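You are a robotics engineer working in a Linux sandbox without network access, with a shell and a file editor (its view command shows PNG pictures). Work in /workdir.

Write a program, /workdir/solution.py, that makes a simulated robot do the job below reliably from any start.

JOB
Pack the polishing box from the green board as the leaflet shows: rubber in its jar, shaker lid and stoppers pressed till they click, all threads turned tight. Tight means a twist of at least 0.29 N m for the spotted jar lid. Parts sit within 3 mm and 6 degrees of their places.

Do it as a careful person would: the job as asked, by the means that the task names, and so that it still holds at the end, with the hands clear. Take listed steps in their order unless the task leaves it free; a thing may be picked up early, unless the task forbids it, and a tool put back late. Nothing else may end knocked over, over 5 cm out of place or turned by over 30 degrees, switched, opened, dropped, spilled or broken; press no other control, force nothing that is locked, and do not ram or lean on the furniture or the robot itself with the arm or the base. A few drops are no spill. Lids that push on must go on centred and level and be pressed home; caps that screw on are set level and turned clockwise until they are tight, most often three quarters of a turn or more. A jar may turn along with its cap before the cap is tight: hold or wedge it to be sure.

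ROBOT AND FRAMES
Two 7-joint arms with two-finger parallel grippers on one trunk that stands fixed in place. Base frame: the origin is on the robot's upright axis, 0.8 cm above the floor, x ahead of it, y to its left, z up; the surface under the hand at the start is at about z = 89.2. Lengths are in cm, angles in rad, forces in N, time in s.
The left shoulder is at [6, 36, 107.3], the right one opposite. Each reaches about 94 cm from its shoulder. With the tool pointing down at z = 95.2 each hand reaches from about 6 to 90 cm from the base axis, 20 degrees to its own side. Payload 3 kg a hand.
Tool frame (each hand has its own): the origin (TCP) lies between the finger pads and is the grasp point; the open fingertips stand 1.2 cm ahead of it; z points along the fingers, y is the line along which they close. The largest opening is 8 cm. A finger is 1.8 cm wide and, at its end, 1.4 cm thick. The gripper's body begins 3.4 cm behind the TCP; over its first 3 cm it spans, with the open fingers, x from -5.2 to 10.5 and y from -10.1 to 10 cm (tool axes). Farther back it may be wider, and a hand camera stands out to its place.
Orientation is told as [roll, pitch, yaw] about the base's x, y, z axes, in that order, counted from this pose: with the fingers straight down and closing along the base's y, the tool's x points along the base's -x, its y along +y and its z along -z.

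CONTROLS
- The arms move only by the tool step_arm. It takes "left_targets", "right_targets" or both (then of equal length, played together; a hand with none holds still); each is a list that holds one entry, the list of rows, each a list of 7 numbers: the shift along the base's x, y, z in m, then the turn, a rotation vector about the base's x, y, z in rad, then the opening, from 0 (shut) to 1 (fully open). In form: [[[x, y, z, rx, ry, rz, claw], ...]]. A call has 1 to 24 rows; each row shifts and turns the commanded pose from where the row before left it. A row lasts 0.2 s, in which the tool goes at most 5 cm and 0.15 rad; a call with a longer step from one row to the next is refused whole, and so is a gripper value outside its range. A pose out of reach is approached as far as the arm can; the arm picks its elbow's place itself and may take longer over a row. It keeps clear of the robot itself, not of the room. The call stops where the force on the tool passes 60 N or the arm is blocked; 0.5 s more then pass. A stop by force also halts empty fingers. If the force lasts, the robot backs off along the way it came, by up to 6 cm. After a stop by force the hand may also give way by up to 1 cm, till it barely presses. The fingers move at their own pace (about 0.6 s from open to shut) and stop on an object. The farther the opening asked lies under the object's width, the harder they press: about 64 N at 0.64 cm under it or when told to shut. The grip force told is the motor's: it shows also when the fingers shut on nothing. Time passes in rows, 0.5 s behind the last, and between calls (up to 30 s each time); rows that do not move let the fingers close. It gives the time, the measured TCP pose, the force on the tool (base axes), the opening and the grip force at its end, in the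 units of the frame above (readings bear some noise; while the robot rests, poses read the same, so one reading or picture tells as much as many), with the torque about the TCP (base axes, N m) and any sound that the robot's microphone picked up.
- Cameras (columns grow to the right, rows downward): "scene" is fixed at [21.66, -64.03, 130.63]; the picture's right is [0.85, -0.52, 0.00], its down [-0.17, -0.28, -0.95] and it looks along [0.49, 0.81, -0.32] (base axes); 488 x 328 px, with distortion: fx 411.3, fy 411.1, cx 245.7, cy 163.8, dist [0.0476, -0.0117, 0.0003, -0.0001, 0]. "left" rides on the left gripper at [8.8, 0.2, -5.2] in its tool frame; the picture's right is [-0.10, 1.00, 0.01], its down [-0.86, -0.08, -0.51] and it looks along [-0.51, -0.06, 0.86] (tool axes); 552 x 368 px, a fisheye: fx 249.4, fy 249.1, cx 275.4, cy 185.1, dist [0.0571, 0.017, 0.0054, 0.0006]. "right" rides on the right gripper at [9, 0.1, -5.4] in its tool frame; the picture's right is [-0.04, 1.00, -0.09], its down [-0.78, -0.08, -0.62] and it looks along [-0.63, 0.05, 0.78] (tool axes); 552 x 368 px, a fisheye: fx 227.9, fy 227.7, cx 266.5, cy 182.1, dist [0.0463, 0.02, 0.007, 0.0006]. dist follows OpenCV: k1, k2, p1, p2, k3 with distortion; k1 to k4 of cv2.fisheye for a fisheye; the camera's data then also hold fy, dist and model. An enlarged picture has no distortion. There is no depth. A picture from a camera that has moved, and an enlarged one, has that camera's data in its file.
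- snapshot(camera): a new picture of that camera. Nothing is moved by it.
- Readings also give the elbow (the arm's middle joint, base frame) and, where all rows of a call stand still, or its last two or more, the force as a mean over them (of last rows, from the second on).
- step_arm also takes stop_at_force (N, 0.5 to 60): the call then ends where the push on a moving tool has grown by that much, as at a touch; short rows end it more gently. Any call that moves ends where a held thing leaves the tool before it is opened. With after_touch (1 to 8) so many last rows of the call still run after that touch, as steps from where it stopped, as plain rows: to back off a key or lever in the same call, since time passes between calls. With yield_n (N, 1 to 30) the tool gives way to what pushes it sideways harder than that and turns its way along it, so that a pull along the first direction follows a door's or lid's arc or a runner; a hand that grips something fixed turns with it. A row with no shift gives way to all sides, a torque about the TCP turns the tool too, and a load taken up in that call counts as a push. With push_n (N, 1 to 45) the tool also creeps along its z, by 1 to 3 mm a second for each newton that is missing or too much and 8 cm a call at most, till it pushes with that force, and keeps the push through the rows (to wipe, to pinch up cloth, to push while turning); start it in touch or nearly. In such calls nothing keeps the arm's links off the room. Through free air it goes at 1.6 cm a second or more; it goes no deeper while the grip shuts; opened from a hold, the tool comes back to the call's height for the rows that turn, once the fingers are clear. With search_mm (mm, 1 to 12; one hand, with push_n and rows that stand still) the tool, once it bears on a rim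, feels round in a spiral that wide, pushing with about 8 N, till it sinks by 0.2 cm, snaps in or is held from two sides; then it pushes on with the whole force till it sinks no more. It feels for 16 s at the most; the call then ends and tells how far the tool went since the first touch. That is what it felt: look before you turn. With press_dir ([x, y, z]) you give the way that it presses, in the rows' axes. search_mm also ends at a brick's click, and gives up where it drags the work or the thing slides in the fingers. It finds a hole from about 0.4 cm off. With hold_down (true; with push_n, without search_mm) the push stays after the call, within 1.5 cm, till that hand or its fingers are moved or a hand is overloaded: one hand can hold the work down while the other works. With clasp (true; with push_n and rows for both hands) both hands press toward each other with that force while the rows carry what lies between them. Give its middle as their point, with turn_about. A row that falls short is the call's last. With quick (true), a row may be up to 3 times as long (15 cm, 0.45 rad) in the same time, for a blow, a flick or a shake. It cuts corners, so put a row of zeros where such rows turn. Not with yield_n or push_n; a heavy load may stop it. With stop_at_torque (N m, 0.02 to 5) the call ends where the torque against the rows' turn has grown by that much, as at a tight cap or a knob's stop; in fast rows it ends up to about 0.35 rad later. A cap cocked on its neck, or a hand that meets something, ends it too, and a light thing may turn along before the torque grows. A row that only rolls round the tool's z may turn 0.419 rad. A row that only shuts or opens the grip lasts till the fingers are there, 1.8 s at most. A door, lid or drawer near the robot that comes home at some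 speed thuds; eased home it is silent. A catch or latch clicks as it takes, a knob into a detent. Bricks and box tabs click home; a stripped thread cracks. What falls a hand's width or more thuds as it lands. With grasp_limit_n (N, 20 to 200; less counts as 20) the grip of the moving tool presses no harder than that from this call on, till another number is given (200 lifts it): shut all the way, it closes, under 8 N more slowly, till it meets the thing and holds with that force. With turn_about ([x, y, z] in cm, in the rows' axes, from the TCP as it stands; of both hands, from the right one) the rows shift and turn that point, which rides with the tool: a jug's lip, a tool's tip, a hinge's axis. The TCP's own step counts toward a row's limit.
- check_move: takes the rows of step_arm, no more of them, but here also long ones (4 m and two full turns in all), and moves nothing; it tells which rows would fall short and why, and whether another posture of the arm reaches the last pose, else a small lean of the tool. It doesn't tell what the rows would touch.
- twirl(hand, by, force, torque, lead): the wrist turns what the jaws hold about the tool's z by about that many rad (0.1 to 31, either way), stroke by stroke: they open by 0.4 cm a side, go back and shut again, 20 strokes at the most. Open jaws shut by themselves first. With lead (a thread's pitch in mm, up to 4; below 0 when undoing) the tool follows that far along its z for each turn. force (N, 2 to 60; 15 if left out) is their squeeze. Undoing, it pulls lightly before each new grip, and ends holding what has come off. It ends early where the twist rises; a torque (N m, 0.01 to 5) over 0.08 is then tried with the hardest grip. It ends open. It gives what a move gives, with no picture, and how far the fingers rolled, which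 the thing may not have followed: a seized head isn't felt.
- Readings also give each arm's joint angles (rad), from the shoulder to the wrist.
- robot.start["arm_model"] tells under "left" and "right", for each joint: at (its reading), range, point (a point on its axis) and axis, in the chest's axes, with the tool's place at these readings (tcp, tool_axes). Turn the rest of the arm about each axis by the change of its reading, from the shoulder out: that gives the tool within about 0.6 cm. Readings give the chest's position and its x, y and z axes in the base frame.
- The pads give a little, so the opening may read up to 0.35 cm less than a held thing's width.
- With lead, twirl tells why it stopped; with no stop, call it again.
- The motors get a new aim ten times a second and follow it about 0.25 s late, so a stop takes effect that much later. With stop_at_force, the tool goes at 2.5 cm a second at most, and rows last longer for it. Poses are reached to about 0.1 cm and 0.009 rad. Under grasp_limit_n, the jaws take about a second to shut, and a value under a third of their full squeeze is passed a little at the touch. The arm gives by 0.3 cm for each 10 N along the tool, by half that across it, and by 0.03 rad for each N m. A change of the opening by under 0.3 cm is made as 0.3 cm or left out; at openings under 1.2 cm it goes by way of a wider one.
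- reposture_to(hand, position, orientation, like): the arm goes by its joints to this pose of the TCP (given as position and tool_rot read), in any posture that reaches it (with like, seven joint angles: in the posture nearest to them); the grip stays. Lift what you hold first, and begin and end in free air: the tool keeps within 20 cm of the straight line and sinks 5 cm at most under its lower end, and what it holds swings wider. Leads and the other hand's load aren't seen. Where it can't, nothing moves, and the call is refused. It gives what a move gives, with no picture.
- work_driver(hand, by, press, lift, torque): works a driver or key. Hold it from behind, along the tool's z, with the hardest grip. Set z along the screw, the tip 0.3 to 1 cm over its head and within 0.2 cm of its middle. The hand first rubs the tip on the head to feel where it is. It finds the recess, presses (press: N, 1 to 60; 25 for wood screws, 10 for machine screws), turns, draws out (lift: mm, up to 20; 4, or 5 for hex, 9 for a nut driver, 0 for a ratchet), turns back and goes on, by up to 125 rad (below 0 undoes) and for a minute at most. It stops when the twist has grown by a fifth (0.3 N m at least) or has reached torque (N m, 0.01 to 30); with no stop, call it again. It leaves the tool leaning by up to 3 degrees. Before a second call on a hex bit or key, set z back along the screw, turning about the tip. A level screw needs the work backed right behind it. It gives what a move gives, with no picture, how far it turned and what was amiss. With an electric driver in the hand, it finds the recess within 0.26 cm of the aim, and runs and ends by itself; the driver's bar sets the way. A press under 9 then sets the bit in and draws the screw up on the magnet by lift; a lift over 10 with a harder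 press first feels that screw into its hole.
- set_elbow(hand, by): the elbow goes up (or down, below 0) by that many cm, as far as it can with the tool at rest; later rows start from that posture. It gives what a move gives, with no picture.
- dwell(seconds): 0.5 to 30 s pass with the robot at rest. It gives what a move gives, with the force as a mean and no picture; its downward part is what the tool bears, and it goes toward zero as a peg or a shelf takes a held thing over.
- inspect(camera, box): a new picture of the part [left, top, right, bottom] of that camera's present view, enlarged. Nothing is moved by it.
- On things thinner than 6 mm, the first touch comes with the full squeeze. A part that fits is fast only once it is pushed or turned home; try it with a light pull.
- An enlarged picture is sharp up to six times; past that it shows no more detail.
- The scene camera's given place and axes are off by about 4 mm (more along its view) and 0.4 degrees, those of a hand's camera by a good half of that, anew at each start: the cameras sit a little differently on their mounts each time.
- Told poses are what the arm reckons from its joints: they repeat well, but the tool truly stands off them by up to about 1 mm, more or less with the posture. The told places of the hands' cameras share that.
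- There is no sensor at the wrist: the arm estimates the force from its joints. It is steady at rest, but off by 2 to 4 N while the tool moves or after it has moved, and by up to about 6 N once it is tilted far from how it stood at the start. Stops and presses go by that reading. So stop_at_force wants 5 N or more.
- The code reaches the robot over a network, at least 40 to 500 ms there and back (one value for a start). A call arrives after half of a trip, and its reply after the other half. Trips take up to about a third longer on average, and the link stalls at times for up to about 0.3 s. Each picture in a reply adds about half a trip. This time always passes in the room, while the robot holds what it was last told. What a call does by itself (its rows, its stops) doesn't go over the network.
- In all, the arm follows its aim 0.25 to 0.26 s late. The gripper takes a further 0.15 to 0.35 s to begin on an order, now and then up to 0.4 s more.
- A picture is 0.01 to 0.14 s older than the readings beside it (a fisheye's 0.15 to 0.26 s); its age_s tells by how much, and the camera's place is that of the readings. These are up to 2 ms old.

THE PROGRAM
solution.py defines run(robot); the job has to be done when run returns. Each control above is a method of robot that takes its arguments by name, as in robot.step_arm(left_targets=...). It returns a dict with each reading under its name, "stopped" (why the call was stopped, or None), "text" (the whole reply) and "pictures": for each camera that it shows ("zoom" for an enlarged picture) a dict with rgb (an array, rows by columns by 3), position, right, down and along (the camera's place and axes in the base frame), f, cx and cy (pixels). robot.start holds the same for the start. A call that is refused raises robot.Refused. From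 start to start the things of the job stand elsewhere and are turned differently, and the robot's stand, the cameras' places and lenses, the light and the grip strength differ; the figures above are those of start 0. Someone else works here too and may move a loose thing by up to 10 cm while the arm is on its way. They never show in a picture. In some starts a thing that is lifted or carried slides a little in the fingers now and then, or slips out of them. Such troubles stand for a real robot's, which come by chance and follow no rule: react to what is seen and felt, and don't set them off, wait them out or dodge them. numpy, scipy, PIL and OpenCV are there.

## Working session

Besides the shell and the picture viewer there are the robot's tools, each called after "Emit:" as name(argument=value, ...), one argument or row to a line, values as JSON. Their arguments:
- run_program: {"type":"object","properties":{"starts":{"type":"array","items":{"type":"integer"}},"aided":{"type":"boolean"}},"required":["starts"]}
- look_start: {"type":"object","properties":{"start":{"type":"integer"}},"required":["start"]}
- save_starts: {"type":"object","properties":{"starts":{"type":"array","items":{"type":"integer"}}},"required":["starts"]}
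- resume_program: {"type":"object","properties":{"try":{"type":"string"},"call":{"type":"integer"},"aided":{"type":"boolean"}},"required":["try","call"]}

Start 0 reads:
t: 0.0
left_position: [39.58, 40.31, 125.04]
left_tool_rot: [0.0, 0.002, 0.0]
left_ft_force: [0.0, 0.0, 0.0]
left_moment: [0.0, 0.0, 0.0]
left_grip_width: 8.0
left_grip_force: 0.1
left_joint angles: [-0.007, -0.675, -0.08, 2.234, -0.051, 1.583, -0.07]
left_elbow: [-7.39, 36.61, 137.09]
right_position: [48.53, 0.45, 119.41]
right_tool_rot: [0.0, 0.0, 0.0]
right_ft_force: [0.0, 0.0, 0.0]
right_moment: [0.0, 0.0, 0.0]
right_grip_width: 8.0
right_grip_force: 0.1
right_joint angles: [0.63, -0.009, 0.077, 1.761, 0.002, 1.389, 0.709]
right_elbow: [12.01, -30.79, 139.01]
chest position: [-0.0, -0.01, 107.29]
chest axes: [[1.0, 0.0002, 0.0], [-0.0002, 1.0, 0.0], [0.0, 0.0, 1.0]]
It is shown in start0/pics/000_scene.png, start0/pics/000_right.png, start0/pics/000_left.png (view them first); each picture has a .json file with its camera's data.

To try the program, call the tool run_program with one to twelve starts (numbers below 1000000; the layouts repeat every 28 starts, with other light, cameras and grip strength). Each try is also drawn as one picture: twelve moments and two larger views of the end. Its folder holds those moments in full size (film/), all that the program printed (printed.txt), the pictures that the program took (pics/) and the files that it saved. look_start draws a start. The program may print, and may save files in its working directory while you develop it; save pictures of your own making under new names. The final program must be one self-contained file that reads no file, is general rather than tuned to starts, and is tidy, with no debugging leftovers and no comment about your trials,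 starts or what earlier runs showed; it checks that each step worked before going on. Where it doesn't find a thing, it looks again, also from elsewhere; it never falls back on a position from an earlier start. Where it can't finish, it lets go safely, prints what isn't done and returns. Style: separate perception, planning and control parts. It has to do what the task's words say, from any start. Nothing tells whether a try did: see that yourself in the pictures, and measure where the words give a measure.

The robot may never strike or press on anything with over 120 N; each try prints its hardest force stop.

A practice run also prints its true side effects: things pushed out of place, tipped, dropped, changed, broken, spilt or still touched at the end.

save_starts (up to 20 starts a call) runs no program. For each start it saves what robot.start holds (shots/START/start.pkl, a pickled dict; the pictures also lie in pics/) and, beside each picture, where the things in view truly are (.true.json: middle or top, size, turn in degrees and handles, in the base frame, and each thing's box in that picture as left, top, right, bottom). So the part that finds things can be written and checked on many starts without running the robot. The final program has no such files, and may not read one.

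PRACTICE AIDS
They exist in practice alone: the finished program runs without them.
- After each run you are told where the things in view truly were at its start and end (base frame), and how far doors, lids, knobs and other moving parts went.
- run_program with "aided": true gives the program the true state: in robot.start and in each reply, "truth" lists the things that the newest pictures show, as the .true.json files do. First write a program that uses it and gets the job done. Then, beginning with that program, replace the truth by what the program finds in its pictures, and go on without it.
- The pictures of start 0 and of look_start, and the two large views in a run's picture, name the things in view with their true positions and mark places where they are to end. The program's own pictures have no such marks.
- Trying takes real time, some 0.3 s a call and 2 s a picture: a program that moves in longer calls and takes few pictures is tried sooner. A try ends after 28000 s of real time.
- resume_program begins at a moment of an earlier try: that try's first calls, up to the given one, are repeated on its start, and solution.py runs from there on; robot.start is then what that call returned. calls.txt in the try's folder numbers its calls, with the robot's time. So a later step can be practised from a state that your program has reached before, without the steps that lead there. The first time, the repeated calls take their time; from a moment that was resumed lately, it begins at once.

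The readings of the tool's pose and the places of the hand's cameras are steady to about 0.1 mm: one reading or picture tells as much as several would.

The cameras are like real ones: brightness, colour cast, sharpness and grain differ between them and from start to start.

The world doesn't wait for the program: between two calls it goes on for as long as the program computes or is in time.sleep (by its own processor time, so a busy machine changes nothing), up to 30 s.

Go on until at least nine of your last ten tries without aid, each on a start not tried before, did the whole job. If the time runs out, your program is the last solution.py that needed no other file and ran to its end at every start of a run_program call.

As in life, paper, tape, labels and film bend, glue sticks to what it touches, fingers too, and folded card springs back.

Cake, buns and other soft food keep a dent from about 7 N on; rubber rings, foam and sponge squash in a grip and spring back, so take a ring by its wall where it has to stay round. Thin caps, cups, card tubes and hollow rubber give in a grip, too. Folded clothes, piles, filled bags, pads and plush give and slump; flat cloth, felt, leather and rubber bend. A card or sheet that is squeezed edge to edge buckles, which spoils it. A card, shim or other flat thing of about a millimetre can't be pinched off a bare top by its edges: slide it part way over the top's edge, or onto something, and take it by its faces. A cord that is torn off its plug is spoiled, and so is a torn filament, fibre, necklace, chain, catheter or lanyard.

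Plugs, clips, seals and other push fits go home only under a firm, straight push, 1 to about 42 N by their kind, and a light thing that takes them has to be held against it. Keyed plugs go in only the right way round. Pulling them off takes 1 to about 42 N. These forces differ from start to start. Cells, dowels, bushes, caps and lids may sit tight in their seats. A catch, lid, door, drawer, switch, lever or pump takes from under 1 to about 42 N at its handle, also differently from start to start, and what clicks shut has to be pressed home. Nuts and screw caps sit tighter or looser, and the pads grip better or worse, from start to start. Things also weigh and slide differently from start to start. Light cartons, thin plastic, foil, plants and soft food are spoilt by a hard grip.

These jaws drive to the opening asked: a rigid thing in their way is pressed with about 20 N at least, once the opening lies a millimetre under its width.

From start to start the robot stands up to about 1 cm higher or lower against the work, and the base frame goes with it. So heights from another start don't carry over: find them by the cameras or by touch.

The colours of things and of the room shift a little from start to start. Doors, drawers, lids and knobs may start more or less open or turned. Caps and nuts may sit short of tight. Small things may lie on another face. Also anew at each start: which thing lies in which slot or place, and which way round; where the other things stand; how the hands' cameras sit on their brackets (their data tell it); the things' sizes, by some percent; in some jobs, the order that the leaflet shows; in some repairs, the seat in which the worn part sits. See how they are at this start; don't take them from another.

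```bash
cd /workdir; ls -laR . | head -50; cat start0/pics/*.json; nproc; free -g; python3 -c "import cv2, scipy, numpy, PIL; print(cv2.__version__, scipy.__version__, numpy.__version__, PIL.__version__)"; python3 --version
```

```text
.:
total 16
drwxr-xr-x  4 agent agent 4096 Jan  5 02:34 .
drwxr-xr-x 22 root  root  4096 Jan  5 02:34 ..
drwxr-xr-x  2 agent agent 4096 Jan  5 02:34 pics
drwxr-xr-x  3 agent agent 4096 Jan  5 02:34 start0

./pics:
total 8
drwxr-xr-x 2 agent agent 4096 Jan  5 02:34 .
drwxr-xr-x 4 agent agent 4096 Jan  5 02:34 ..

./start0:
total 12
drwxr-xr-x 3 agent agent 4096 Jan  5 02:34 .
drwxr-xr-x 4 agent agent 4096 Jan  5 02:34 ..
drwxr-xr-x 2 agent agent 4096 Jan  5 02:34 pics

./start0/pics:
total 852
drwxr-xr-x 2 agent agent   4096 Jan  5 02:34 .
drwxr-xr-x 3 agent agent   4096 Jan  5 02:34 ..
-rw-r--r-- 1 agent agent    269 Jan  1  1970 000_left.json
-rw-r--r-- 1 agent agent 316341 Jan  1  1970 000_left.png
-rw-r--r-- 1 agent agent    264 Jan  1  1970 000_right.json
-rw-r--r-- 1 agent agent 283029 Jan  1  1970 000_right.png
-rw-r--r-- 1 agent agent    275 Jan  1  1970 000_scene.json
-rw-r--r-- 1 agent agent 244294 Jan  1  1970 000_scene.png
{"position": [30.77, 40.59, 130.19], "right": [0.0967, 0.9953, -0.0102], "down": [0.8555, -0.0778, 0.512], "along": [0.5087, -0.0582, -0.859], "f": 249.4, "cx": 275.4, "cy": 185.1, "fy": 249.1, "dist": [0.0571, 0.017, 0.0054, 0.0006], "model": "fisheye", "age_s": 0.19}{"position": [39.5, 0.5, 124.71], "right": [0.0361, 0.9953, 0.0903], "down": [0.7773, -0.0847, 0.6235], "along": [0.6282, 0.0477, -0.7766], "f": 227.9, "cx": 266.5, "cy": 182.1, "fy": 227.7, "dist": [0.0463, 0.02, 0.007, 0.0006], "model": "fisheye", "age_s": 0.22}{"position": [21.66, -64.03, 130.63], "right": [0.8537, -0.5207, 0.0], "down": [-0.1687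, -0.2766, -0.9461], "along": [0.4926, 0.8077, -0.324], "f": 411.3, "cx": 245.7, "cy": 163.8, "fy": 411.1, "dist": [0.0476, -0.0117, 0.0003, -0.0001, 0], "model": "radial", "age_s": 0.114}2
               total        used        free      shared  buff/cache   available
Mem:               3           0           3           0           0           3
Swap:              0           0           0
4.12.0 1.16.1 2.3.5 12.3.0
Python 3.13.15
```

View /workdir/start0/pics/000_scene.png

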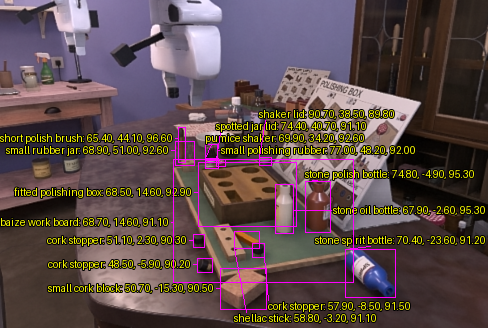

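View /workdir/start0/pics/000_right.png

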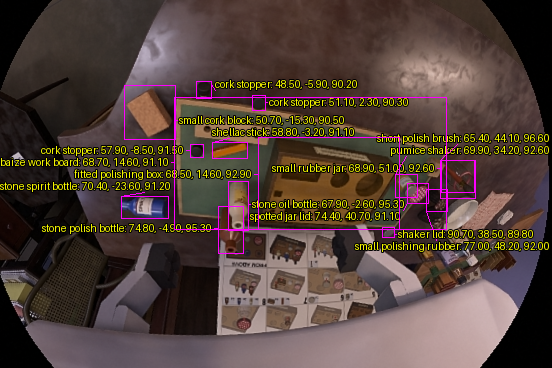

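View /workdir/start0/pics/000_left.png

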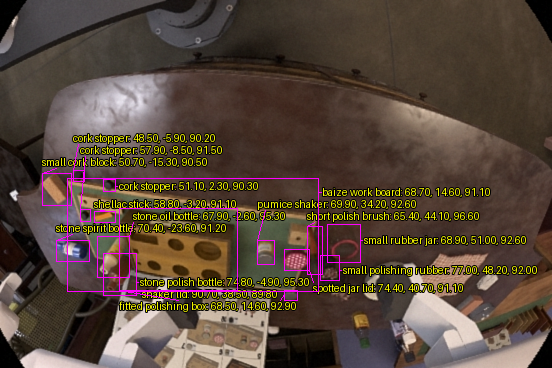

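Emit:
save_starts(
  starts=[0,1,2,3,4,5,6,7,8,9,10,11,12,13],
)

```text
shots/0: start.pkl, pics/000_scene.true.json, pics/000_right.true.json, pics/000_left.true.json
shots/1: start.pkl, pics/000_scene.true.json, pics/000_right.true.json, pics/000_left.true.json
shots/2: start.pkl, pics/000_scene.true.json, pics/000_right.true.json, pics/000_left.true.json
shots/3: start.pkl, pics/000_scene.true.json, pics/000_right.true.json, pics/000_left.true.json
shots/4: start.pkl, pics/000_scene.true.json, pics/000_right.true.json, pics/000_left.true.json
shots/5: start.pkl, pics/000_scene.true.json, pics/000_right.true.json, pics/000_left.true.json
shots/6: start.pkl, pics/000_scene.true.json, pics/000_right.true.json, pics/000_left.true.json
shots/7: start.pkl, pics/000_scene.true.json, pics/000_right.true.json, pics/000_left.true.json
shots/8: start.pkl, pics/000_scene.true.json, pics/000_right.true.json, pics/000_left.true.json
shots/9: start.pkl, pics/000_scene.true.json, pics/000_right.true.json, pics/000_left.true.json
shots/10: start.pkl, pics/000_scene.true.json, pics/000_right.true.json, pics/000_left.true.json
shots/11: start.pkl, pics/000_scene.true.json, pics/000_right.true.json, pics/000_left.true.json
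shots/12: start.pkl, pics/000_scene.true.json, pics/000_right.true.json, pics/000_left.true.json
shots/13: start.pkl, pics/000_scene.true.json, pics/000_right.true.json, pics/000_left.true.json
```

```bash
cd /workdir; ls -R shots/0; cat shots/0/pics/000_right.true.json; python3 -c "
import pickle
d=pickle.load(open('shots/0/start.pkl','rb'))
for k,v in d.items():
    if k=='pictures':
        for c,p in v.items(): print(c,{a:(b if a!='rgb' else b.shape) for a,b in p.items()})
    else: print(k,repr(v))
"
```

```text
shots/0:
pics
start.pkl

shots/0/pics:
000_left.json
000_left.png
000_left.true.json
000_right.json
000_right.png
000_right.true.json
000_scene.json
000_scene.png
000_scene.true.json
{"time_s": 0.0, "things": [{"name": "stone polish bottle", "centre": [74.8, -4.9, 95.3], "size": [4.6, 4.6, 9.8], "yaw": 53.0, "tilt": 0, "foot_top_z": [90.4, 100.2], "box": [218, 206, 243, 253]}, {"name": "stone spirit bottle", "centre": [70.4, -23.6, 91.2], "size": [4.0, 4.0, 9.8], "yaw": 167.0, "tilt": 90, "foot_top_z": [88.5, 93.9], "box": [121, 196, 168, 218]}, {"name": "stone oil bottle", "centre": [67.9, -2.6, 95.3], "size": [3.4, 3.4, 9.8], "yaw": -139.0, "tilt": 0, "foot_top_z": [90.4, 100.2], "box": [228, 181, 248, 230]}, {"name": "small rubber jar", "centre": [68.9, 51.0, 92.6], "size": [5.8, 5.8, 6.8], "yaw": -79.0, "tilt": 0, "foot_top_z": [89.2, 96.0], "box": [441, 160, 474, 192]}, {"name": "small polishing rubber", "centre": [77.0, 48.2, 92.0], "size": [3.6, 3.9, 5.5], "yaw": -172.0, "tilt": 0, "foot_top_z": [89.2, 94.7], "box": [426, 189, 447, 211]}, {"name": "pumice shaker", "centre": [69.9, 34.2, 92.6], "size": [3.5, 3.5, 4.4], "yaw": -74.0, "tilt": 0, "foot_top_z": [90.4, 94.8], "box": [395, 174, 417, 197]}, {"name": "short polish brush", "centre": [65.4, 44.1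, 96.6], "size": [1.8, 1.8, 12.4], "yaw": 174.0, "tilt": 0, "foot_top_z": [90.4, 102.8], "box": [440, 160, 475, 198]}, {"name": "shellac stick", "centre": [58.8, -3.2, 91.1], "size": [1.3, 1.3, 6.0], "yaw": 131.0, "tilt": 90, "foot_top_z": [90.4, 91.7], "box": [212, 142, 247, 158]}, {"name": "small cork block", "centre": [50.7, -15.3, 90.5], "size": [6.6, 2.6, 4.4], "yaw": 18.0, "tilt": 90, "foot_top_z": [89.2, 91.8], "box": [124, 85, 175, 139]}, {"name": "cork stopper", "centre": [57.9, -8.5, 91.5], "size": [2.1, 2.1, 2.2], "yaw": -40.0, "tilt": 0, "foot_top_z": [90.4, 92.6], "box": [190, 144, 203, 157]}, {"name": "cork stopper", "centre": [51.1, 2.3, 90.3], "size": [2.1, 2.1, 2.2], "yaw": 140.0, "tilt": 0, "foot_top_z": [89.2, 91.4], "box": [252, 95, 265, 110]}, {"name": "cork stopper", "centre": [48.5, -5.9, 90.2], "size": [2.1, 2.1, 2.2], "yaw": 2.0, "tilt": 60, "foot_top_z": [88.6, 91.8], "box": [196, 81, 211, 98]}, {"name": "spotted jar lid", "centre": [74.4, 40.7, 91.1], "size": [5.6, 5.6, 1.4], "yaw": 110.0, "tilt": 0, "foot_top_z": [90.4, 91.8], "box": [407, 183, 428, 203]}, {"name": "shaker lid", "centre": [90.7, 38.5, 89.8], "size": [3.7, 3.7, 1.1], "yaw": 155.0, "tilt": 0, "foot_top_z": [89.2, 90.3], "box": [382, 227, 394, 237]}, {"name": "fitted polishing box", "centre": [68.5, 14.6, 92.9], "size": [24.2, 16.6, 5.0], "yaw": -104.0, "tilt": 0, "foot_top_z": [90.4, 95.4], "box": [258, 137, 399, 229]}, {"name": "baize work board", "centre": [68.7, 14.6, 91.1], "size": [58.0, 26.0, 3.8], "yaw": -104.0, "tilt": 0, "foot_top_z": [89.2, 93.0], "box": [174, 97, 446, 229]}]}stopped None
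text 't: 0.0\nleft_position: [39.58, 40.31, 125.04]\nleft_tool_rot: [0.0, 0.002, 0.0]\nleft_ft_force: [0.0, 0.0, 0.0]\nleft_moment: [0.0, 0.0, 0.0]\nleft_grip_width: 8.0\nleft_grip_force: 0.1\nleft_joint angles: [-0.007, -0.675, -0.08, 2.234, -0.051, 1.583, -0.07]\nleft_elbow: [-7.39, 36.61, 137.09]\nright_position: [48.53, 0.45, 119.41]\nright_tool_rot: [0.0, 0.0, 0.0]\nright_ft_force: [0.0, 0.0, 0.0]\nright_moment: [0.0, 0.0, 0.0]\nright_grip_width: 8.0\nright_grip_force: 0.1\nright_joint angles: [0.63, -0.009, 0.077, 1.761, 0.002, 1.389, 0.709]\nright_elbow: [12.01, -30.79, 139.01]\nchest position: [-0.0, -0.01, 107.29]\nchest axes: [[1.0, 0.0002, 0.0], [-0.0002, 1.0, 0.0], [0.0, 0.0, 1.0]]'
t 0.0
left_position [39.58, 40.31, 125.04]
left_tool_rot [0.0, 0.002, 0.0]
left_ft_force [0.0, 0.0, 0.0]
left_moment [0.0, 0.0, 0.0]
left_grip_width 8.0
left_grip_force 0.1
left_joint angles [-0.007, -0.675, -0.08, 2.234, -0.051, 1.583, -0.07]
left_elbow [-7.39, 36.61, 137.09]
right_position [48.53, 0.45, 119.41]
right_tool_rot [0.0, 0.0, 0.0]
right_ft_force [0.0, 0.0, 0.0]
right_moment [0.0, 0.0, 0.0]
right_grip_width 8.0
right_grip_force 0.1
right_joint angles [0.63, -0.009, 0.077, 1.761, 0.002, 1.389, 0.709]
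right_elbow [12.01, -30.79, 139.01]
chest position [-0.0, -0.01, 107.29]
chest axes [[1.0, 0.0002, 0.0], [-0.0002, 1.0, 0.0], [0.0, 0.0, 1.0]]
scene {'position': array([ 21.66, -64.03, 130.63]), 'right': array([ 0.8537, -0.5207,  0.    ]), 'down': array([-0.1687, -0.2766, -0.9461]), 'along': array([ 0.4926,  0.8077, -0.324 ]), 'f': 411.3, 'cx': 245.7, 'cy': 163.8, 'fy': 411.1, 'dist': array([ 0.0476, -0.0117,  0.0003, -0.0001,  0.    ]), 'model': 'radial', 'age_s': 0.114, 'rgb': (328, 488, 3)}
right {'position': array([ 39.5 ,   0.5 , 124.71]), 'right': array([0.0361, 0.9953, 0.0903]), 'down': array([ 0.7773, -0.0847,  0.6235]), 'along': array([ 0.6282,  0.0477, -0.7766]), 'f': 227.9, 'cx': 266.5, 'cy': 182.1, 'fy': 227.7, 'dist': array([0.0463, 0.02  , 0.007 , 0.0006]), 'model': 'fisheye', 'age_s': 0.22, 'rgb': (368, 552, 3)}
left {'position': array([ 30.77,  40.59, 130.19]), 'right': array([ 0.0967,  0.9953, -0.0102]), 'down': array([ 0.8555, -0.0778,  0.512 ]), 'along': array([ 0.5087, -0.0582, -0.859 ]), 'f': 249.4, 'cx': 275.4, 'cy': 185.1, 'fy': 249.1, 'dist': array([0.0571, 0.017 , 0.0054, 0.0006]), 'model': 'fisheye', 'age_s': 0.19, 'rgb': (368, 552, 3)}
arm_model {'left': {'at': [-0.00663, -0.67597, -0.08081, 2.2342, -0.05044, 1.58284, -0.07034], 'range': [[-2.86234, 2.86234], [-1.72788, 1.72788], [-2.86234, 2.86234], [0.10472, 3.03687], [-2.86234, 2.86234], [-0.57596, 3.12414], [-3.64774, 2.07694]], 'point': [[6.0, 36.0, 0.0], [6.0, 36.0, 0.0], [-13.77, 35.87, 24.65], [-7.36, 36.58, 29.8], [30.83, 39.68, 38.45], [30.83, 39.68, 38.45], [39.59, 40.3, 27.74]], 'axis': [[0.0, 0.0, -1.0], [-0.0066, 1.0, 0.0], [0.6256, 0.0041, -0.7802], [-0.0696, 0.9963, -0.0505], [-0.9975, -0.0702, -0.0108], [-0.0702, 0.9975, -0.0001], [0.0012, 0.0002, 1.0]], 'slides': [False, False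, False, False, False, False, False], 'tcp': [39.58, 40.3, 17.74], 'tool_axes': [[-1.0, 0.0, 0.0012], [0.0, 1.0, -0.0002], [-0.0012, -0.0002, -1.0]]}, 'right': {'at': [0.63076, -0.0089, 0.07732, 1.76174, 0.00087, 1.38946, 0.70825], 'range': [[-2.86234, 2.86234], [-1.72788, 1.72788], [-2.86234, 2.86234], [0.10472, 3.03687], [-2.86234, 2.86234], [-0.57596, 3.12414], [-3.64774, 2.07694]], 'point': [[6.0, -36.0, 0.0], [6.0, -36.0, 0.0], [5.77, -36.17, 31.6], [12.04, -30.8, 31.67], [41.86, -5.27, 32.83], [41.86, -5.27, 32.83], [48.54, 0.45, 22.13]], 'axis': [[0.0, 0.0, 1.0], [-0.5898, 0.8076, 0.0], [-0.0072, -0.0052, 1.0], [-0.6504, 0.7596, -0.0007], [0.7472, 0.6395, -0.1811], [-0.6502, 0.7597, 0.0002], [-0.0007, -0.0003, -1.0]], 'slides': [False, False, False, False, False, False, False], 'tcp': [48.53, 0.45, 12.13], 'tool_axes': [[-1.0, 0.0003, 0.0007], [0.0003, 1.0, -0.0003], [-0.0007, -0.0003, -1.0]]}}
```

Emit:
save_starts(
  starts=[14,15,16,17,18,19,20,21,22,23,24,25,26,27],
)

```text
shots/14: start.pkl, pics/000_scene.true.json, pics/000_right.true.json, pics/000_left.true.json
shots/15: start.pkl, pics/000_scene.true.json, pics/000_right.true.json, pics/000_left.true.json
shots/16: start.pkl, pics/000_scene.true.json, pics/000_right.true.json, pics/000_left.true.json
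shots/17: start.pkl, pics/000_scene.true.json, pics/000_right.true.json, pics/000_left.true.json
shots/18: start.pkl, pics/000_scene.true.json, pics/000_right.true.json, pics/000_left.true.json
shots/19: start.pkl, pics/000_scene.true.json, pics/000_right.true.json, pics/000_left.true.json
shots/20: start.pkl, pics/000_scene.true.json, pics/000_right.true.json, pics/000_left.true.json
shots/21: start.pkl, pics/000_scene.true.json, pics/000_right.true.json, pics/000_left.true.json
shots/22: start.pkl, pics/000_scene.true.json, pics/000_right.true.json, pics/000_left.true.json
shots/23: start.pkl, pics/000_scene.true.json, pics/000_right.true.json, pics/000_left.true.json
shots/24: start.pkl, pics/000_scene.true.json, pics/000_right.true.json, pics/000_left.true.json
shots/25: start.pkl, pics/000_scene.true.json, pics/000_right.true.json, pics/000_left.true.json
shots/26: start.pkl, pics/000_scene.true.json, pics/000_right.true.json, pics/000_left.true.json
shots/27: start.pkl, pics/000_scene.true.json, pics/000_right.true.json, pics/000_left.true.json
```

```bash
cd /workdir; mkdir -p tools; cat > tools/truth.py <<'E'
import json,glob
def load(s):
    out={}
    for c in ('scene','right','left'):
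        for t in json.load(open(f'/workdir/shots/{s}/pics/000_{c}.true.json'))['things']:
            out[(t['name'],tuple(t['centre']))]=t
    return sorted(out.values(),key=lambda t:t['name'])
E
python3 -c "
import sys; sys.path.insert(0,'tools')
from truth import load
import collections
D=collections.defaultdict(list)
for s in range(28):
    for t in load(s): D[t['name']].append((s,t))
import numpy as np
for n,l in D.items():
    c=np.array([t['centre'] for s,t in l]); sz=np.array([t['size'] for s,t in l])
    print(n,len(l),'c',c.min(0),c.max(0),'size',sz.min(0),sz.max(0),'tilt',collections.Counter(t['tilt'] for s,t in l))
    print('   keys',set(k for s,t in l for k in t)-{'name','centre','size','yaw','tilt','foot_top_z','box'})
for s,t in D['fitted polishing box']: print(s,t['centre'],t['yaw'],t['size'],t['foot_top_z'])
"
python3 -c "
from PIL import Image
im=Image.new('RGB',(1104+976,736))
im.paste(Image.open('shots/0/pics/000_right.png').resize((1104,736),Image.LANCZOS).rotate(180),(0,0))
im.paste(Image.open('shots/0/pics/000_scene.png').resize((976,656),Image.LANCZOS),(1104,0))
im.save('pics/a.png')"
```

```text
baize work board 16 c [57.6 -9.6 90.9] [75.3 22.3 92.3] size [58.  26.   3.8] [58.  26.   3.8] tilt Counter({0: 16})
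   keys set()
cork stopper 84 c [ 32.2 -44.1  90.1] [76.5  7.8 93.6] size [2.1 2.1 2.2] [2.1 2.1 2.2] tilt Counter({0: 59, 180: 11, 92: 10, 60: 4})
   keys set()
fitted polishing box 27 c [ 57.4 -20.3  92.7] [75.1 22.3 94.7] size [24.2 16.6  5. ] [24.2 16.6  5. ] tilt Counter({0: 27})
   keys set()
pumice shaker 28 c [50.9  0.4 91.5] [90.1 53.4 94.4] size [3.5 3.5 4.4] [3.5 3.5 4.4] tilt Counter({0: 27, 93: 1})
   keys set()
shaker lid 28 c [57.6 -0.7 89.6] [98.7 52.5 92.6] size [3.7 3.7 1.1] [3.7 3.7 1.1] tilt Counter({0: 25, 21: 1, 26: 1, 33: 1})
   keys set()
shellac stick 28 c [ 45.4 -33.5  90.9] [70.9  3.3 92.8] size [1.3 1.3 6. ] [1.3 1.3 6. ] tilt Counter({90: 28})
   keys set()
short polish brush 28 c [53.8  6.2 96.5] [72.7 46.1 98.5] size [ 1.8  1.8 12.4] [ 1.8  1.8 12.4] tilt Counter({0: 28})
   keys set()
small cork block 28 c [ 40.4 -47.7  90.3] [76.7 -3.7 94.3] size [6.6 2.6 4.4] [6.6 2.6 4.4] tilt Counter({0: 16, 90: 6, 14: 2, 15: 2, 16: 1, 17: 1})
   keys set()
small polishing rubber 28 c [63.6  0.2 91.1] [88.7 48.2 94.9] size [3.6 3.9 5.5] [3.6 3.9 5.5] tilt Counter({0: 27, 88: 1})
   keys set()
small rubber jar 28 c [59.  -9.1 92.6] [90.2 51.  95.6] size [5.8 5.8 6.8] [5.8 5.8 6.8] tilt Counter({0: 28})
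   keys set()
spotted jar lid 28 c [58.4 -1.3 90. ] [92.8 54.2 92.7] size [5.6 5.6 1.4] [5.6 5.6 1.4] tilt Counter({0: 21, 14: 2, 17: 1, 15: 1, 13: 1, 22: 1, 16: 1})
   keys set()
stone oil bottle 28 c [ 35.1 -41.4  91.6] [76.1  6.1 97.1] size [3.4 3.4 9.8] [3.4 3.4 9.8] tilt Counter({0: 25, 90: 3})
   keys set()
stone polish bottle 28 c [ 30.7 -39.1  92.2] [81.9  4.2 97.1] size [4.6 4.6 9.8] [4.6 4.6 9.8] tilt Counter({0: 27, 90: 1})
   keys set()
stone spirit bottle 28 c [ 52.5 -50.8  91.2] [98.2 11.3 97.1] size [4.  4.  9.8] [4.  4.  9.8] tilt Counter({0: 21, 90: 7})
   keys set()Traceback (most recent call last):
  File "<string>", line 10, in <module>
    c=np.array([t['centre'] for s,t in l]); sz=np.array([t['size'] for s,t in l])
                                                         ~^^^^^^^^
KeyError: 'size'
```

View /workdir/pics/a.png

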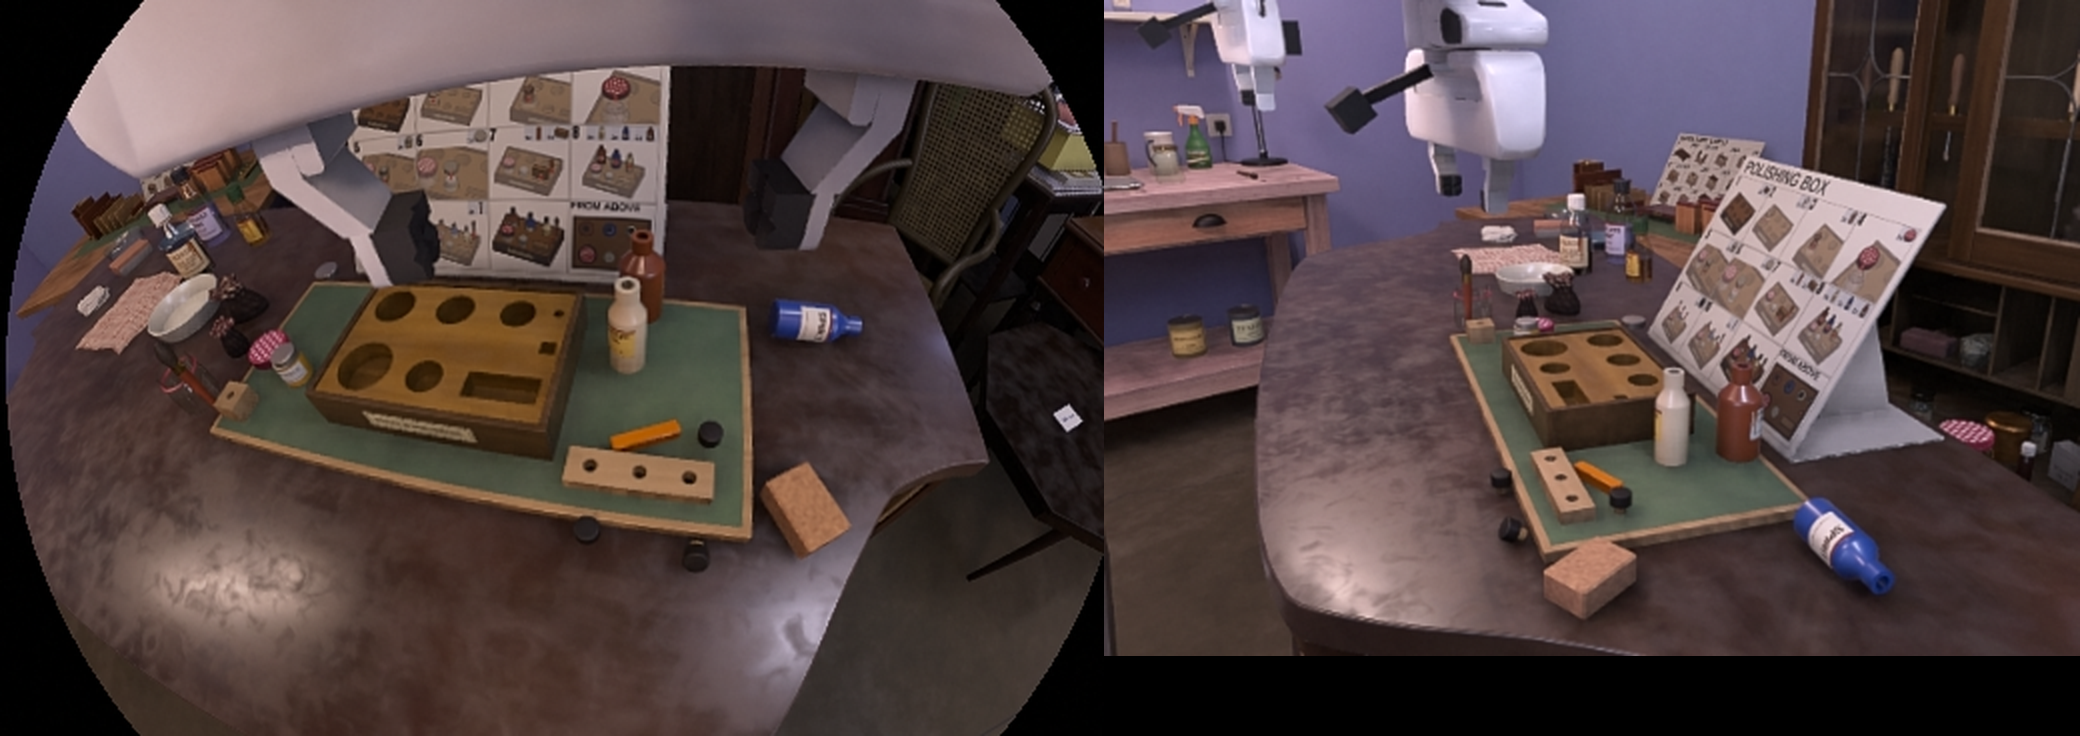

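```bash
cd /workdir; python3 -c "
import sys; sys.path.insert(0,'tools')
from truth import load
import collections
import numpy as np
for s in range(28):
    T=load(s)
    for t in T:
        if 'size' not in t: print(s,t)
" | cut -c1-250 | head -20
cat > solution.py <<'E'
def run(robot):
    robot.inspect(camera='scene', box=[265,75,425,235])
    robot.inspect(camera='scene', box=[290,85,420,160])
    robot.inspect(camera='scene', box=[265,130,395,230])
E
```

```text
3 {'name': 'checked polishing rubber', 'centre': [86.1, 32.4, 93.0], 'corners': [[87.9, 35.2, 96.1], [84.2, 35.1, 91.6], [85.2, 28.9, 91.9], [87.5, 29.1, 91.6]], 'top_z': 96.9, 'box': [282, 234, 320, 270]}
4 {'name': 'checked polishing rubber', 'centre': [70.9, 30.3, 91.7], 'corners': [[71.2, 33.6, 94.8], [68.0, 31.8, 90.4], [71.8, 26.8, 90.7], [73.7, 28.0, 90.4]], 'top_z': 95.7, 'box': [311, 183, 357, 225]}
9 {'name': 'checked polishing rubber', 'centre': [83.0, 10.2, 93.2], 'corners': [[85.4, 12.6, 96.3], [81.8, 13.3, 91.9], [81.4, 7.0, 92.2], [83.7, 6.8, 91.9]], 'top_z': 97.2, 'box': [263, 213, 301, 254]}
24 {'name': 'checked polishing rubber', 'centre': [79.4, 38.7, 91.8], 'corners': [[80.8, 41.7, 94.9], [77.2, 41.2, 90.5], [79.1, 35.1, 90.8], [81.2, 35.7, 90.5]], 'top_z': 95.8, 'box': [293, 198, 338, 240]}
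```

Emit:
run_program(
  starts=[0],
  aided=true,
)

```text
start 0: the program ran to its end; ended at 1 s after 3 calls; force stops 0; side effects: none; picture: runs/003_start0/film.png
truly, at the start (base frame, cm): stone polish bottle middle [74.8, -4.9, 95.3], turned 53.0 degrees; stone spirit bottle middle [70.4, -23.6, 91.2], turned 167.0 degrees; stone oil bottle middle [67.9, -2.6, 95.3], turned -139.0 degrees; small rubber jar middle [68.9, 51.0, 92.6], turned -79.0 degrees; small polishing rubber middle [77.0, 48.2, 92.0], turned -172.0 degrees; pumice shaker middle [69.9, 34.2, 92.6], turned -74.0 degrees; short polish brush middle [65.4, 44.1, 96.6], turned 174.0 degrees; shellac stick middle [58.8, -3.2, 91.1], turned 131.0 degrees; small cork block middle [50.7, -15.3, 90.5], turned 18.0 degrees; cork stopper middle [57.9, -8.5, 91.5], turned -40.0 degrees; cork stopper middle [51.1, 2.3, 90.3], turned 140.0 degrees; cork stopper middle [48.5, -5.9, 90.2], turned 2.0 degrees; spotted jar lid middle [74.4, 40.7, 91.1], turned 110.0 degrees; shaker lid middle [90.7, 38.5, 89.8], turned 155.0 degrees; fitted polishing box middle [68.5, 14.6, 92.9], turned -104.0 degrees; baize work board middle [68.7, 14.6, 91.1], turned -104.0 degrees
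truly, at the end (base frame, cm): stone polish bottle middle [74.8, -4.9, 95.3], turned 53.0 degrees; stone spirit bottle middle [70.4, -23.6, 91.2], turned 167.0 degrees; stone oil bottle middle [67.9, -2.6, 95.3], turned -139.0 degrees; small rubber jar middle [68.9, 51.0, 92.6], turned -79.0 degrees; small polishing rubber middle [77.0, 48.2, 92.0], turned -172.0 degrees; pumice shaker middle [69.9, 34.2, 92.6], turned -74.0 degrees; short polish brush middle [65.4, 44.1, 96.6], turned 174.0 degrees; shellac stick middle [58.8, -3.2, 91.1], turned 131.0 degrees; small cork block middle [50.7, -15.3, 90.5], turned 18.0 degrees; cork stopper middle [57.9, -8.5, 91.5], turned -40.0 degrees; cork stopper middle [51.1, 2.3, 90.3], turned 140.0 degrees; cork stopper middle [48.5, -5.9, 90.2], turned 2.0 degrees; spotted jar lid middle [74.4, 40.7, 91.1], turned 110.0 degrees; shaker lid middle [90.7, 38.5, 89.8], turned 155.0 degrees; fitted polishing box middle [68.5, 14.6, 92.9], turned -104.0 degrees; baize work board middle [68.7, 14.6, 91.1], turned -104.0 degrees
```

```bash
cd /workdir; ls -R runs/003_start0; cat runs/003_start0/calls.txt; cat runs/003_start0/printed.txt; cat runs/003_start0/pics/*zoom*.json; python3 -c "
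from PIL import Image; import glob
for f in sorted(glob.glob('runs/003_start0/pics/*.png')): print(f, Image.open(f).size)"
```

```text
runs/003_start0:
calls.txt
film
film.png
pics
printed.txt
solution.py

runs/003_start0/film:
00_0s.png
01_0s.png
02_0s.png
03_0s.png
04_0s.png
05_0s.png
06_1s.png
07_1s.png
08_1s.png
09_1s.png
10_1s.png
11_1s.png

runs/003_start0/pics:
000_left.json
000_left.png
000_right.json
000_right.png
000_scene.json
000_scene.png
001_zoom.json
001_zoom.png
002_zoom.json
002_zoom.png
003_zoom.json
003_zoom.png
1 0.1 s inspect
2 0.5 s inspect
3 0.8 s inspect
{"position": [21.66, -64.03, 130.63], "right": [0.8537, -0.5207, 0.0], "down": [-0.1687, -0.2766, -0.9461], "along": [0.4926, 0.8077, -0.324], "f": 842.8, "cx": 42.0, "cy": 181.6, "age_s": 0.11}{"position": [21.66, -64.03, 130.63], "right": [0.8537, -0.5207, 0.0], "down": [-0.1687, -0.2766, -0.9461], "along": [0.4926, 0.8077, -0.324], "f": 1559.5, "cx": -167.8, "cy": 320.0, "age_s": 0.115}{"position": [21.66, -64.03, 130.63], "right": [0.8537, -0.5207, 0.0], "down": [-0.1687, -0.2766, -0.9461], "along": [0.4926, 0.8077, -0.324], "f": 1347.9, "cx": -30.9, "cy": 110.6, "age_s": 0.054}runs/003_start0/pics/000_left.png (552, 368)
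runs/003_start0/pics/000_right.png (552, 368)
runs/003_start0/pics/000_scene.png (488, 328)
runs/003_start0/pics/001_zoom.png (488, 327)
runs/003_start0/pics/002_zoom.png (488, 327)
runs/003_start0/pics/003_zoom.png (488, 327)
```

View /workdir/runs/003_start0/film.png

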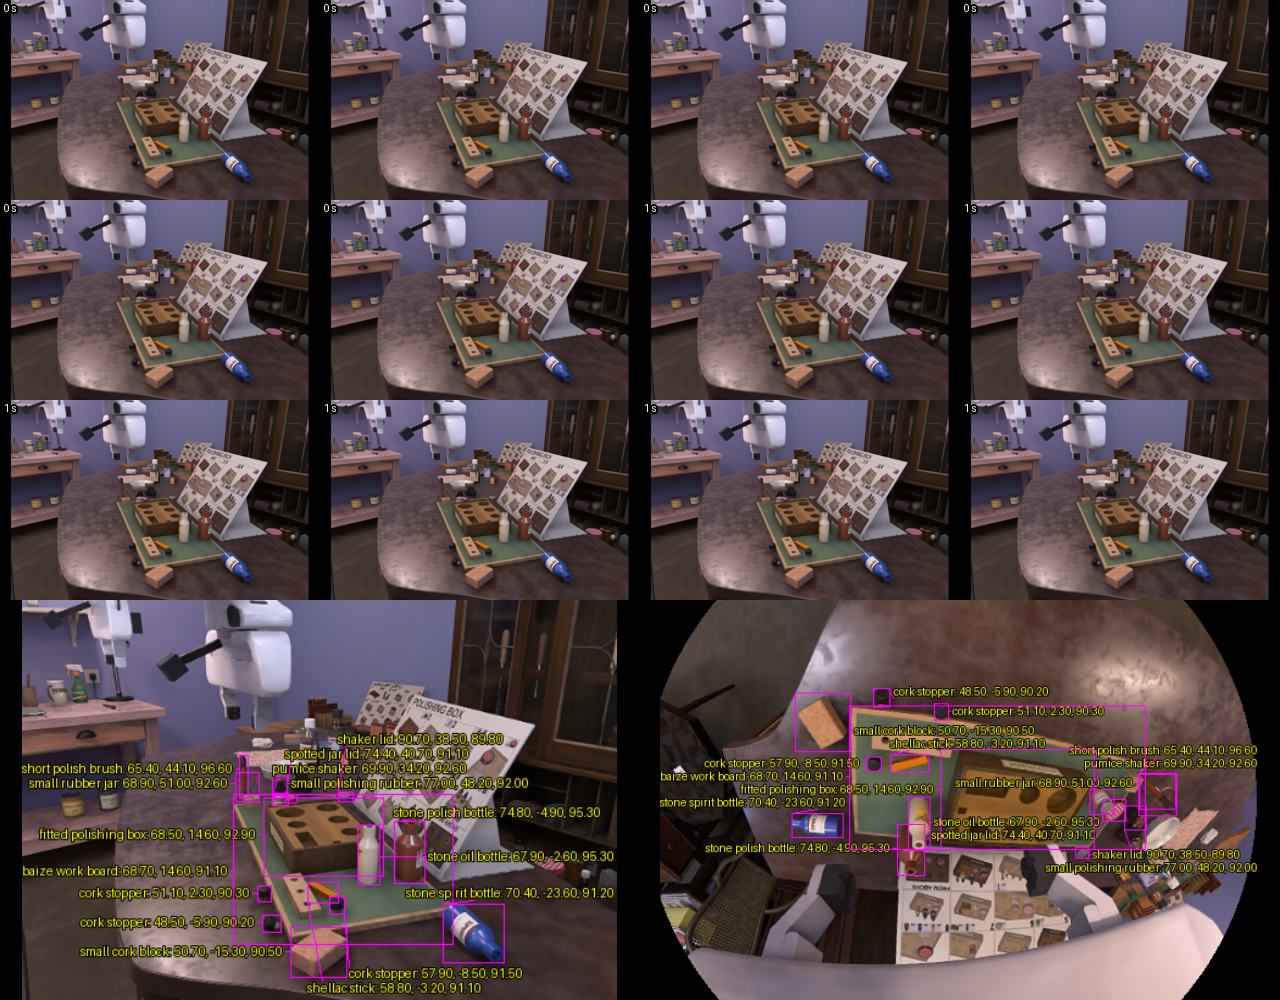

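```bash
cd /workdir; cat > solution.py <<'E'
import numpy as np, cv2, time
def proj(p, P):
    R=np.array([p['right'],p['down'],p['along']]); q=R@(np.array(P)-p['position'])
    r=np.hypot(q[0],q[1]); th=np.arctan2(r,q[2]); k=p['dist']
    d=th*(1+k[0]*th**2+k[1]*th**4+k[2]*th**6+k[3]*th**8)
    return p['cx']+p['f']*d*q[0]/r, p['cy']+p['fy']*d*q[1]/r
def run(robot):
    t=time.time()
    r=robot.step_arm(right_targets=[[[0.012,0.022,0.004,0,-0.1,0,1]]*7])
    print(time.time()-t, r['text'], r.keys(), r['pictures'].keys())
    t=time.time()
    r=robot.snapshot(camera='right')
    print(time.time()-t, r['text'])
    p=r['pictures']['right']
    for P in ([92,19,112],[89,3,112],[87,19,101],[84,3,101],[84,19,94],[81,3,94]):
        u,v=proj(p,P)
        t=time.time()
        robot.inspect(camera='right', box=[int(u-57),int(v-38),int(u+57),int(v+38)])
        print(time.time()-t)
E
```

```text
(no output)
```

Emit:
run_program(
  starts=[0],
)

```text
start 0: the program ran to its end; ended at 5 s after 8 calls; force stops 0; side effects: none; picture: runs/004_start0/film.png
truly, at the start (base frame, cm): stone polish bottle middle [74.8, -4.9, 95.3], turned 53.0 degrees; stone spirit bottle middle [70.4, -23.6, 91.2], turned 167.0 degrees; stone oil bottle middle [67.9, -2.6, 95.3], turned -139.0 degrees; small rubber jar middle [68.9, 51.0, 92.6], turned -79.0 degrees; small polishing rubber middle [77.0, 48.2, 92.0], turned -172.0 degrees; pumice shaker middle [69.9, 34.2, 92.6], turned -74.0 degrees; short polish brush middle [65.4, 44.1, 96.6], turned 174.0 degrees; shellac stick middle [58.8, -3.2, 91.1], turned 131.0 degrees; small cork block middle [50.7, -15.3, 90.5], turned 18.0 degrees; cork stopper middle [57.9, -8.5, 91.5], turned -40.0 degrees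; cork stopper middle [51.1, 2.3, 90.3], turned 140.0 degrees; cork stopper middle [48.5, -5.9, 90.2], turned 2.0 degrees; spotted jar lid middle [74.4, 40.7, 91.1], turned 110.0 degrees; shaker lid middle [90.7, 38.5, 89.8], turned 155.0 degrees; fitted polishing box middle [68.5, 14.6, 92.9], turned -104.0 degrees; baize work board middle [68.7, 14.6, 91.1], turned -104.0 degrees
truly, at the end (base frame, cm): stone polish bottle middle [74.8, -4.9, 95.3], turned 53.0 degrees; stone spirit bottle middle [70.4, -23.6, 91.2], turned 167.0 degrees; stone oil bottle middle [67.9, -2.6, 95.3], turned -139.0 degrees; small rubber jar middle [68.9, 51.0, 92.6], turned -79.0 degrees; small polishing rubber middle [77.0, 48.2, 92.0], turned -172.0 degrees; pumice shaker middle [69.9, 34.2, 92.6], turned -74.0 degrees; short polish brush middle [65.4, 44.1, 96.6], turned 174.0 degrees; shellac stick middle [58.8, -3.2, 91.1], turned 131.0 degrees; small cork block middle [50.7, -15.3, 90.5], turned 18.0 degrees; cork stopper middle [57.9, -8.5, 91.5], turned -40.0 degrees; cork stopper middle [51.1, 2.3, 90.3], turned 140.0 degrees; cork stopper middle [48.5, -5.9, 90.2], turned 2.0 degrees; spotted jar lid middle [74.4, 40.7, 91.1], turned 110.0 degrees; shaker lid middle [90.7, 38.5, 89.8], turned 155.0 degrees; fitted polishing box middle [68.5, 14.6, 92.9], turned -104.0 degrees; baize work board middle [68.7, 14.6, 91.1], turned -104.0 degrees
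1.1464307308197021 t: 2.0
left_position: [39.57, 40.29, 125.05]
left_tool_rot: [0.0, 0.002, 0.0]
left_ft_force: [-1.4, -1.8, -0.3]
left_moment: [0.22, -0.15, 0.04]
left_grip_width: 8.0
left_grip_force: 0.0
left_joint angles: [-0.007, -0.677, -0.08, 2.234, -0.051, 1.583, -0.07]
left_elbow: [-7.39, 36.61, 137.09]
right_position: [56.89, 15.85, 122.31]
right_tool_rot: [0.002, -0.698, 0.0]
right_ft_force: [1.1, -0.6, 0.3]
right_moment: [0.12, 0.09, -0.06]
right_grip_width: 8.0
right_grip_force: 0.1
right_joint angles: [0.796, 0.284, 0.122, 1.484, -0.682, 1.009, 1.171]
right_elbow: [16.98, -23.29, 135.3]
right joints allow a turn about the tool's z of: [0.873, -4.887]
chest position: [-0.01, -0.03, 107.29]
chest axes: [[1.0, 0.0, 0.0001], [0.0, 1.0, 0.0002], [-0.0001, -0.0002, 1.0]] dict_keys(['stopped', 'text', 't', 'left_position', 'left_tool_rot', 'left_ft_force', 'left_moment', 'left_grip_width', 'left_grip_force', 'left_joint angles', 'left_elbow', 'right_position', 'right_tool_rot', 'right_ft_force', 'right_moment', 'right_grip_width', 'right_grip_force', 'right_joint angles', 'right_elbow', "right joints allow a turn about the tool's z of", 'chest position', 'chest axes', 'pictures']) dict_keys([])
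0.9913899898529053 taken
0.8115494251251221
0.7493565082550049
0.7005329132080078
0.7016510963439941
0.6612374782562256
0.6871988773345947
```

```bash
cd /workdir; cat > tools/mont.py <<'E'
import sys,glob
from PIL import Image, ImageDraw
def mont(files,cols,out,scale=1.0,rot=0,label=True):
    ims=[Image.open(f).convert('RGB') for f in files]
    ims=[i.rotate(rot).resize((int(i.width*scale),int(i.height*scale)),Image.LANCZOS) for i in ims]
    w=max(i.width for i in ims);h=max(i.height for i in ims)
    M=Image.new('RGB',(w*cols,h*((len(ims)+cols-1)//cols)))
    for k,i in enumerate(ims):
        if label: ImageDraw.Draw(i).text((2,2),'/'.join(files[k].replace('/pics','').split('/')[-2:]),fill=(255,255,0))
        M.paste(i,(w*(k%cols),h*(k//cols)))
    M.save(out)
if __name__=='__main__':
    mont(sys.argv[4:],int(sys.argv[1]),'/workdir/pics/a.png',float(sys.argv[2]),int(sys.argv[3]))
E
ls runs/004_start0/pics; cat runs/004_start0/pics/003_zoom.json; cat runs/004_start0/pics/002_right.json; python3 tools/mont.py 3 1 180 runs/004_start0/pics/00[2-8]*.png
```

```text
000_left.json
000_left.png
000_right.json
000_right.png
000_scene.json
000_scene.png
002_right.json
002_right.png
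003_zoom.json
003_zoom.png
004_zoom.json
004_zoom.png
005_zoom.json
005_zoom.png
006_zoom.json
006_zoom.png
007_zoom.json
007_zoom.png
008_zoom.json
008_zoom.png
{"position": [46.58, 15.85, 120.45], "right": [-0.0332, 0.995, 0.0944], "down": [0.1933, -0.0862, 0.9774], "along": [0.9806, 0.0507, -0.1894], "f": 1074.6, "cx": 258.3, "cy": 271.4, "age_s": 0.234}{"position": [46.57, 15.89, 120.43], "right": [-0.0332, 0.995, 0.0938], "down": [0.1937, -0.0857, 0.9774], "along": [0.9805, 0.0506, -0.1898], "f": 227.9, "cx": 266.5, "cy": 182.1, "fy": 227.7, "dist": [0.0463, 0.02, 0.007, 0.0006], "model": "fisheye", "age_s": 0.228}
```

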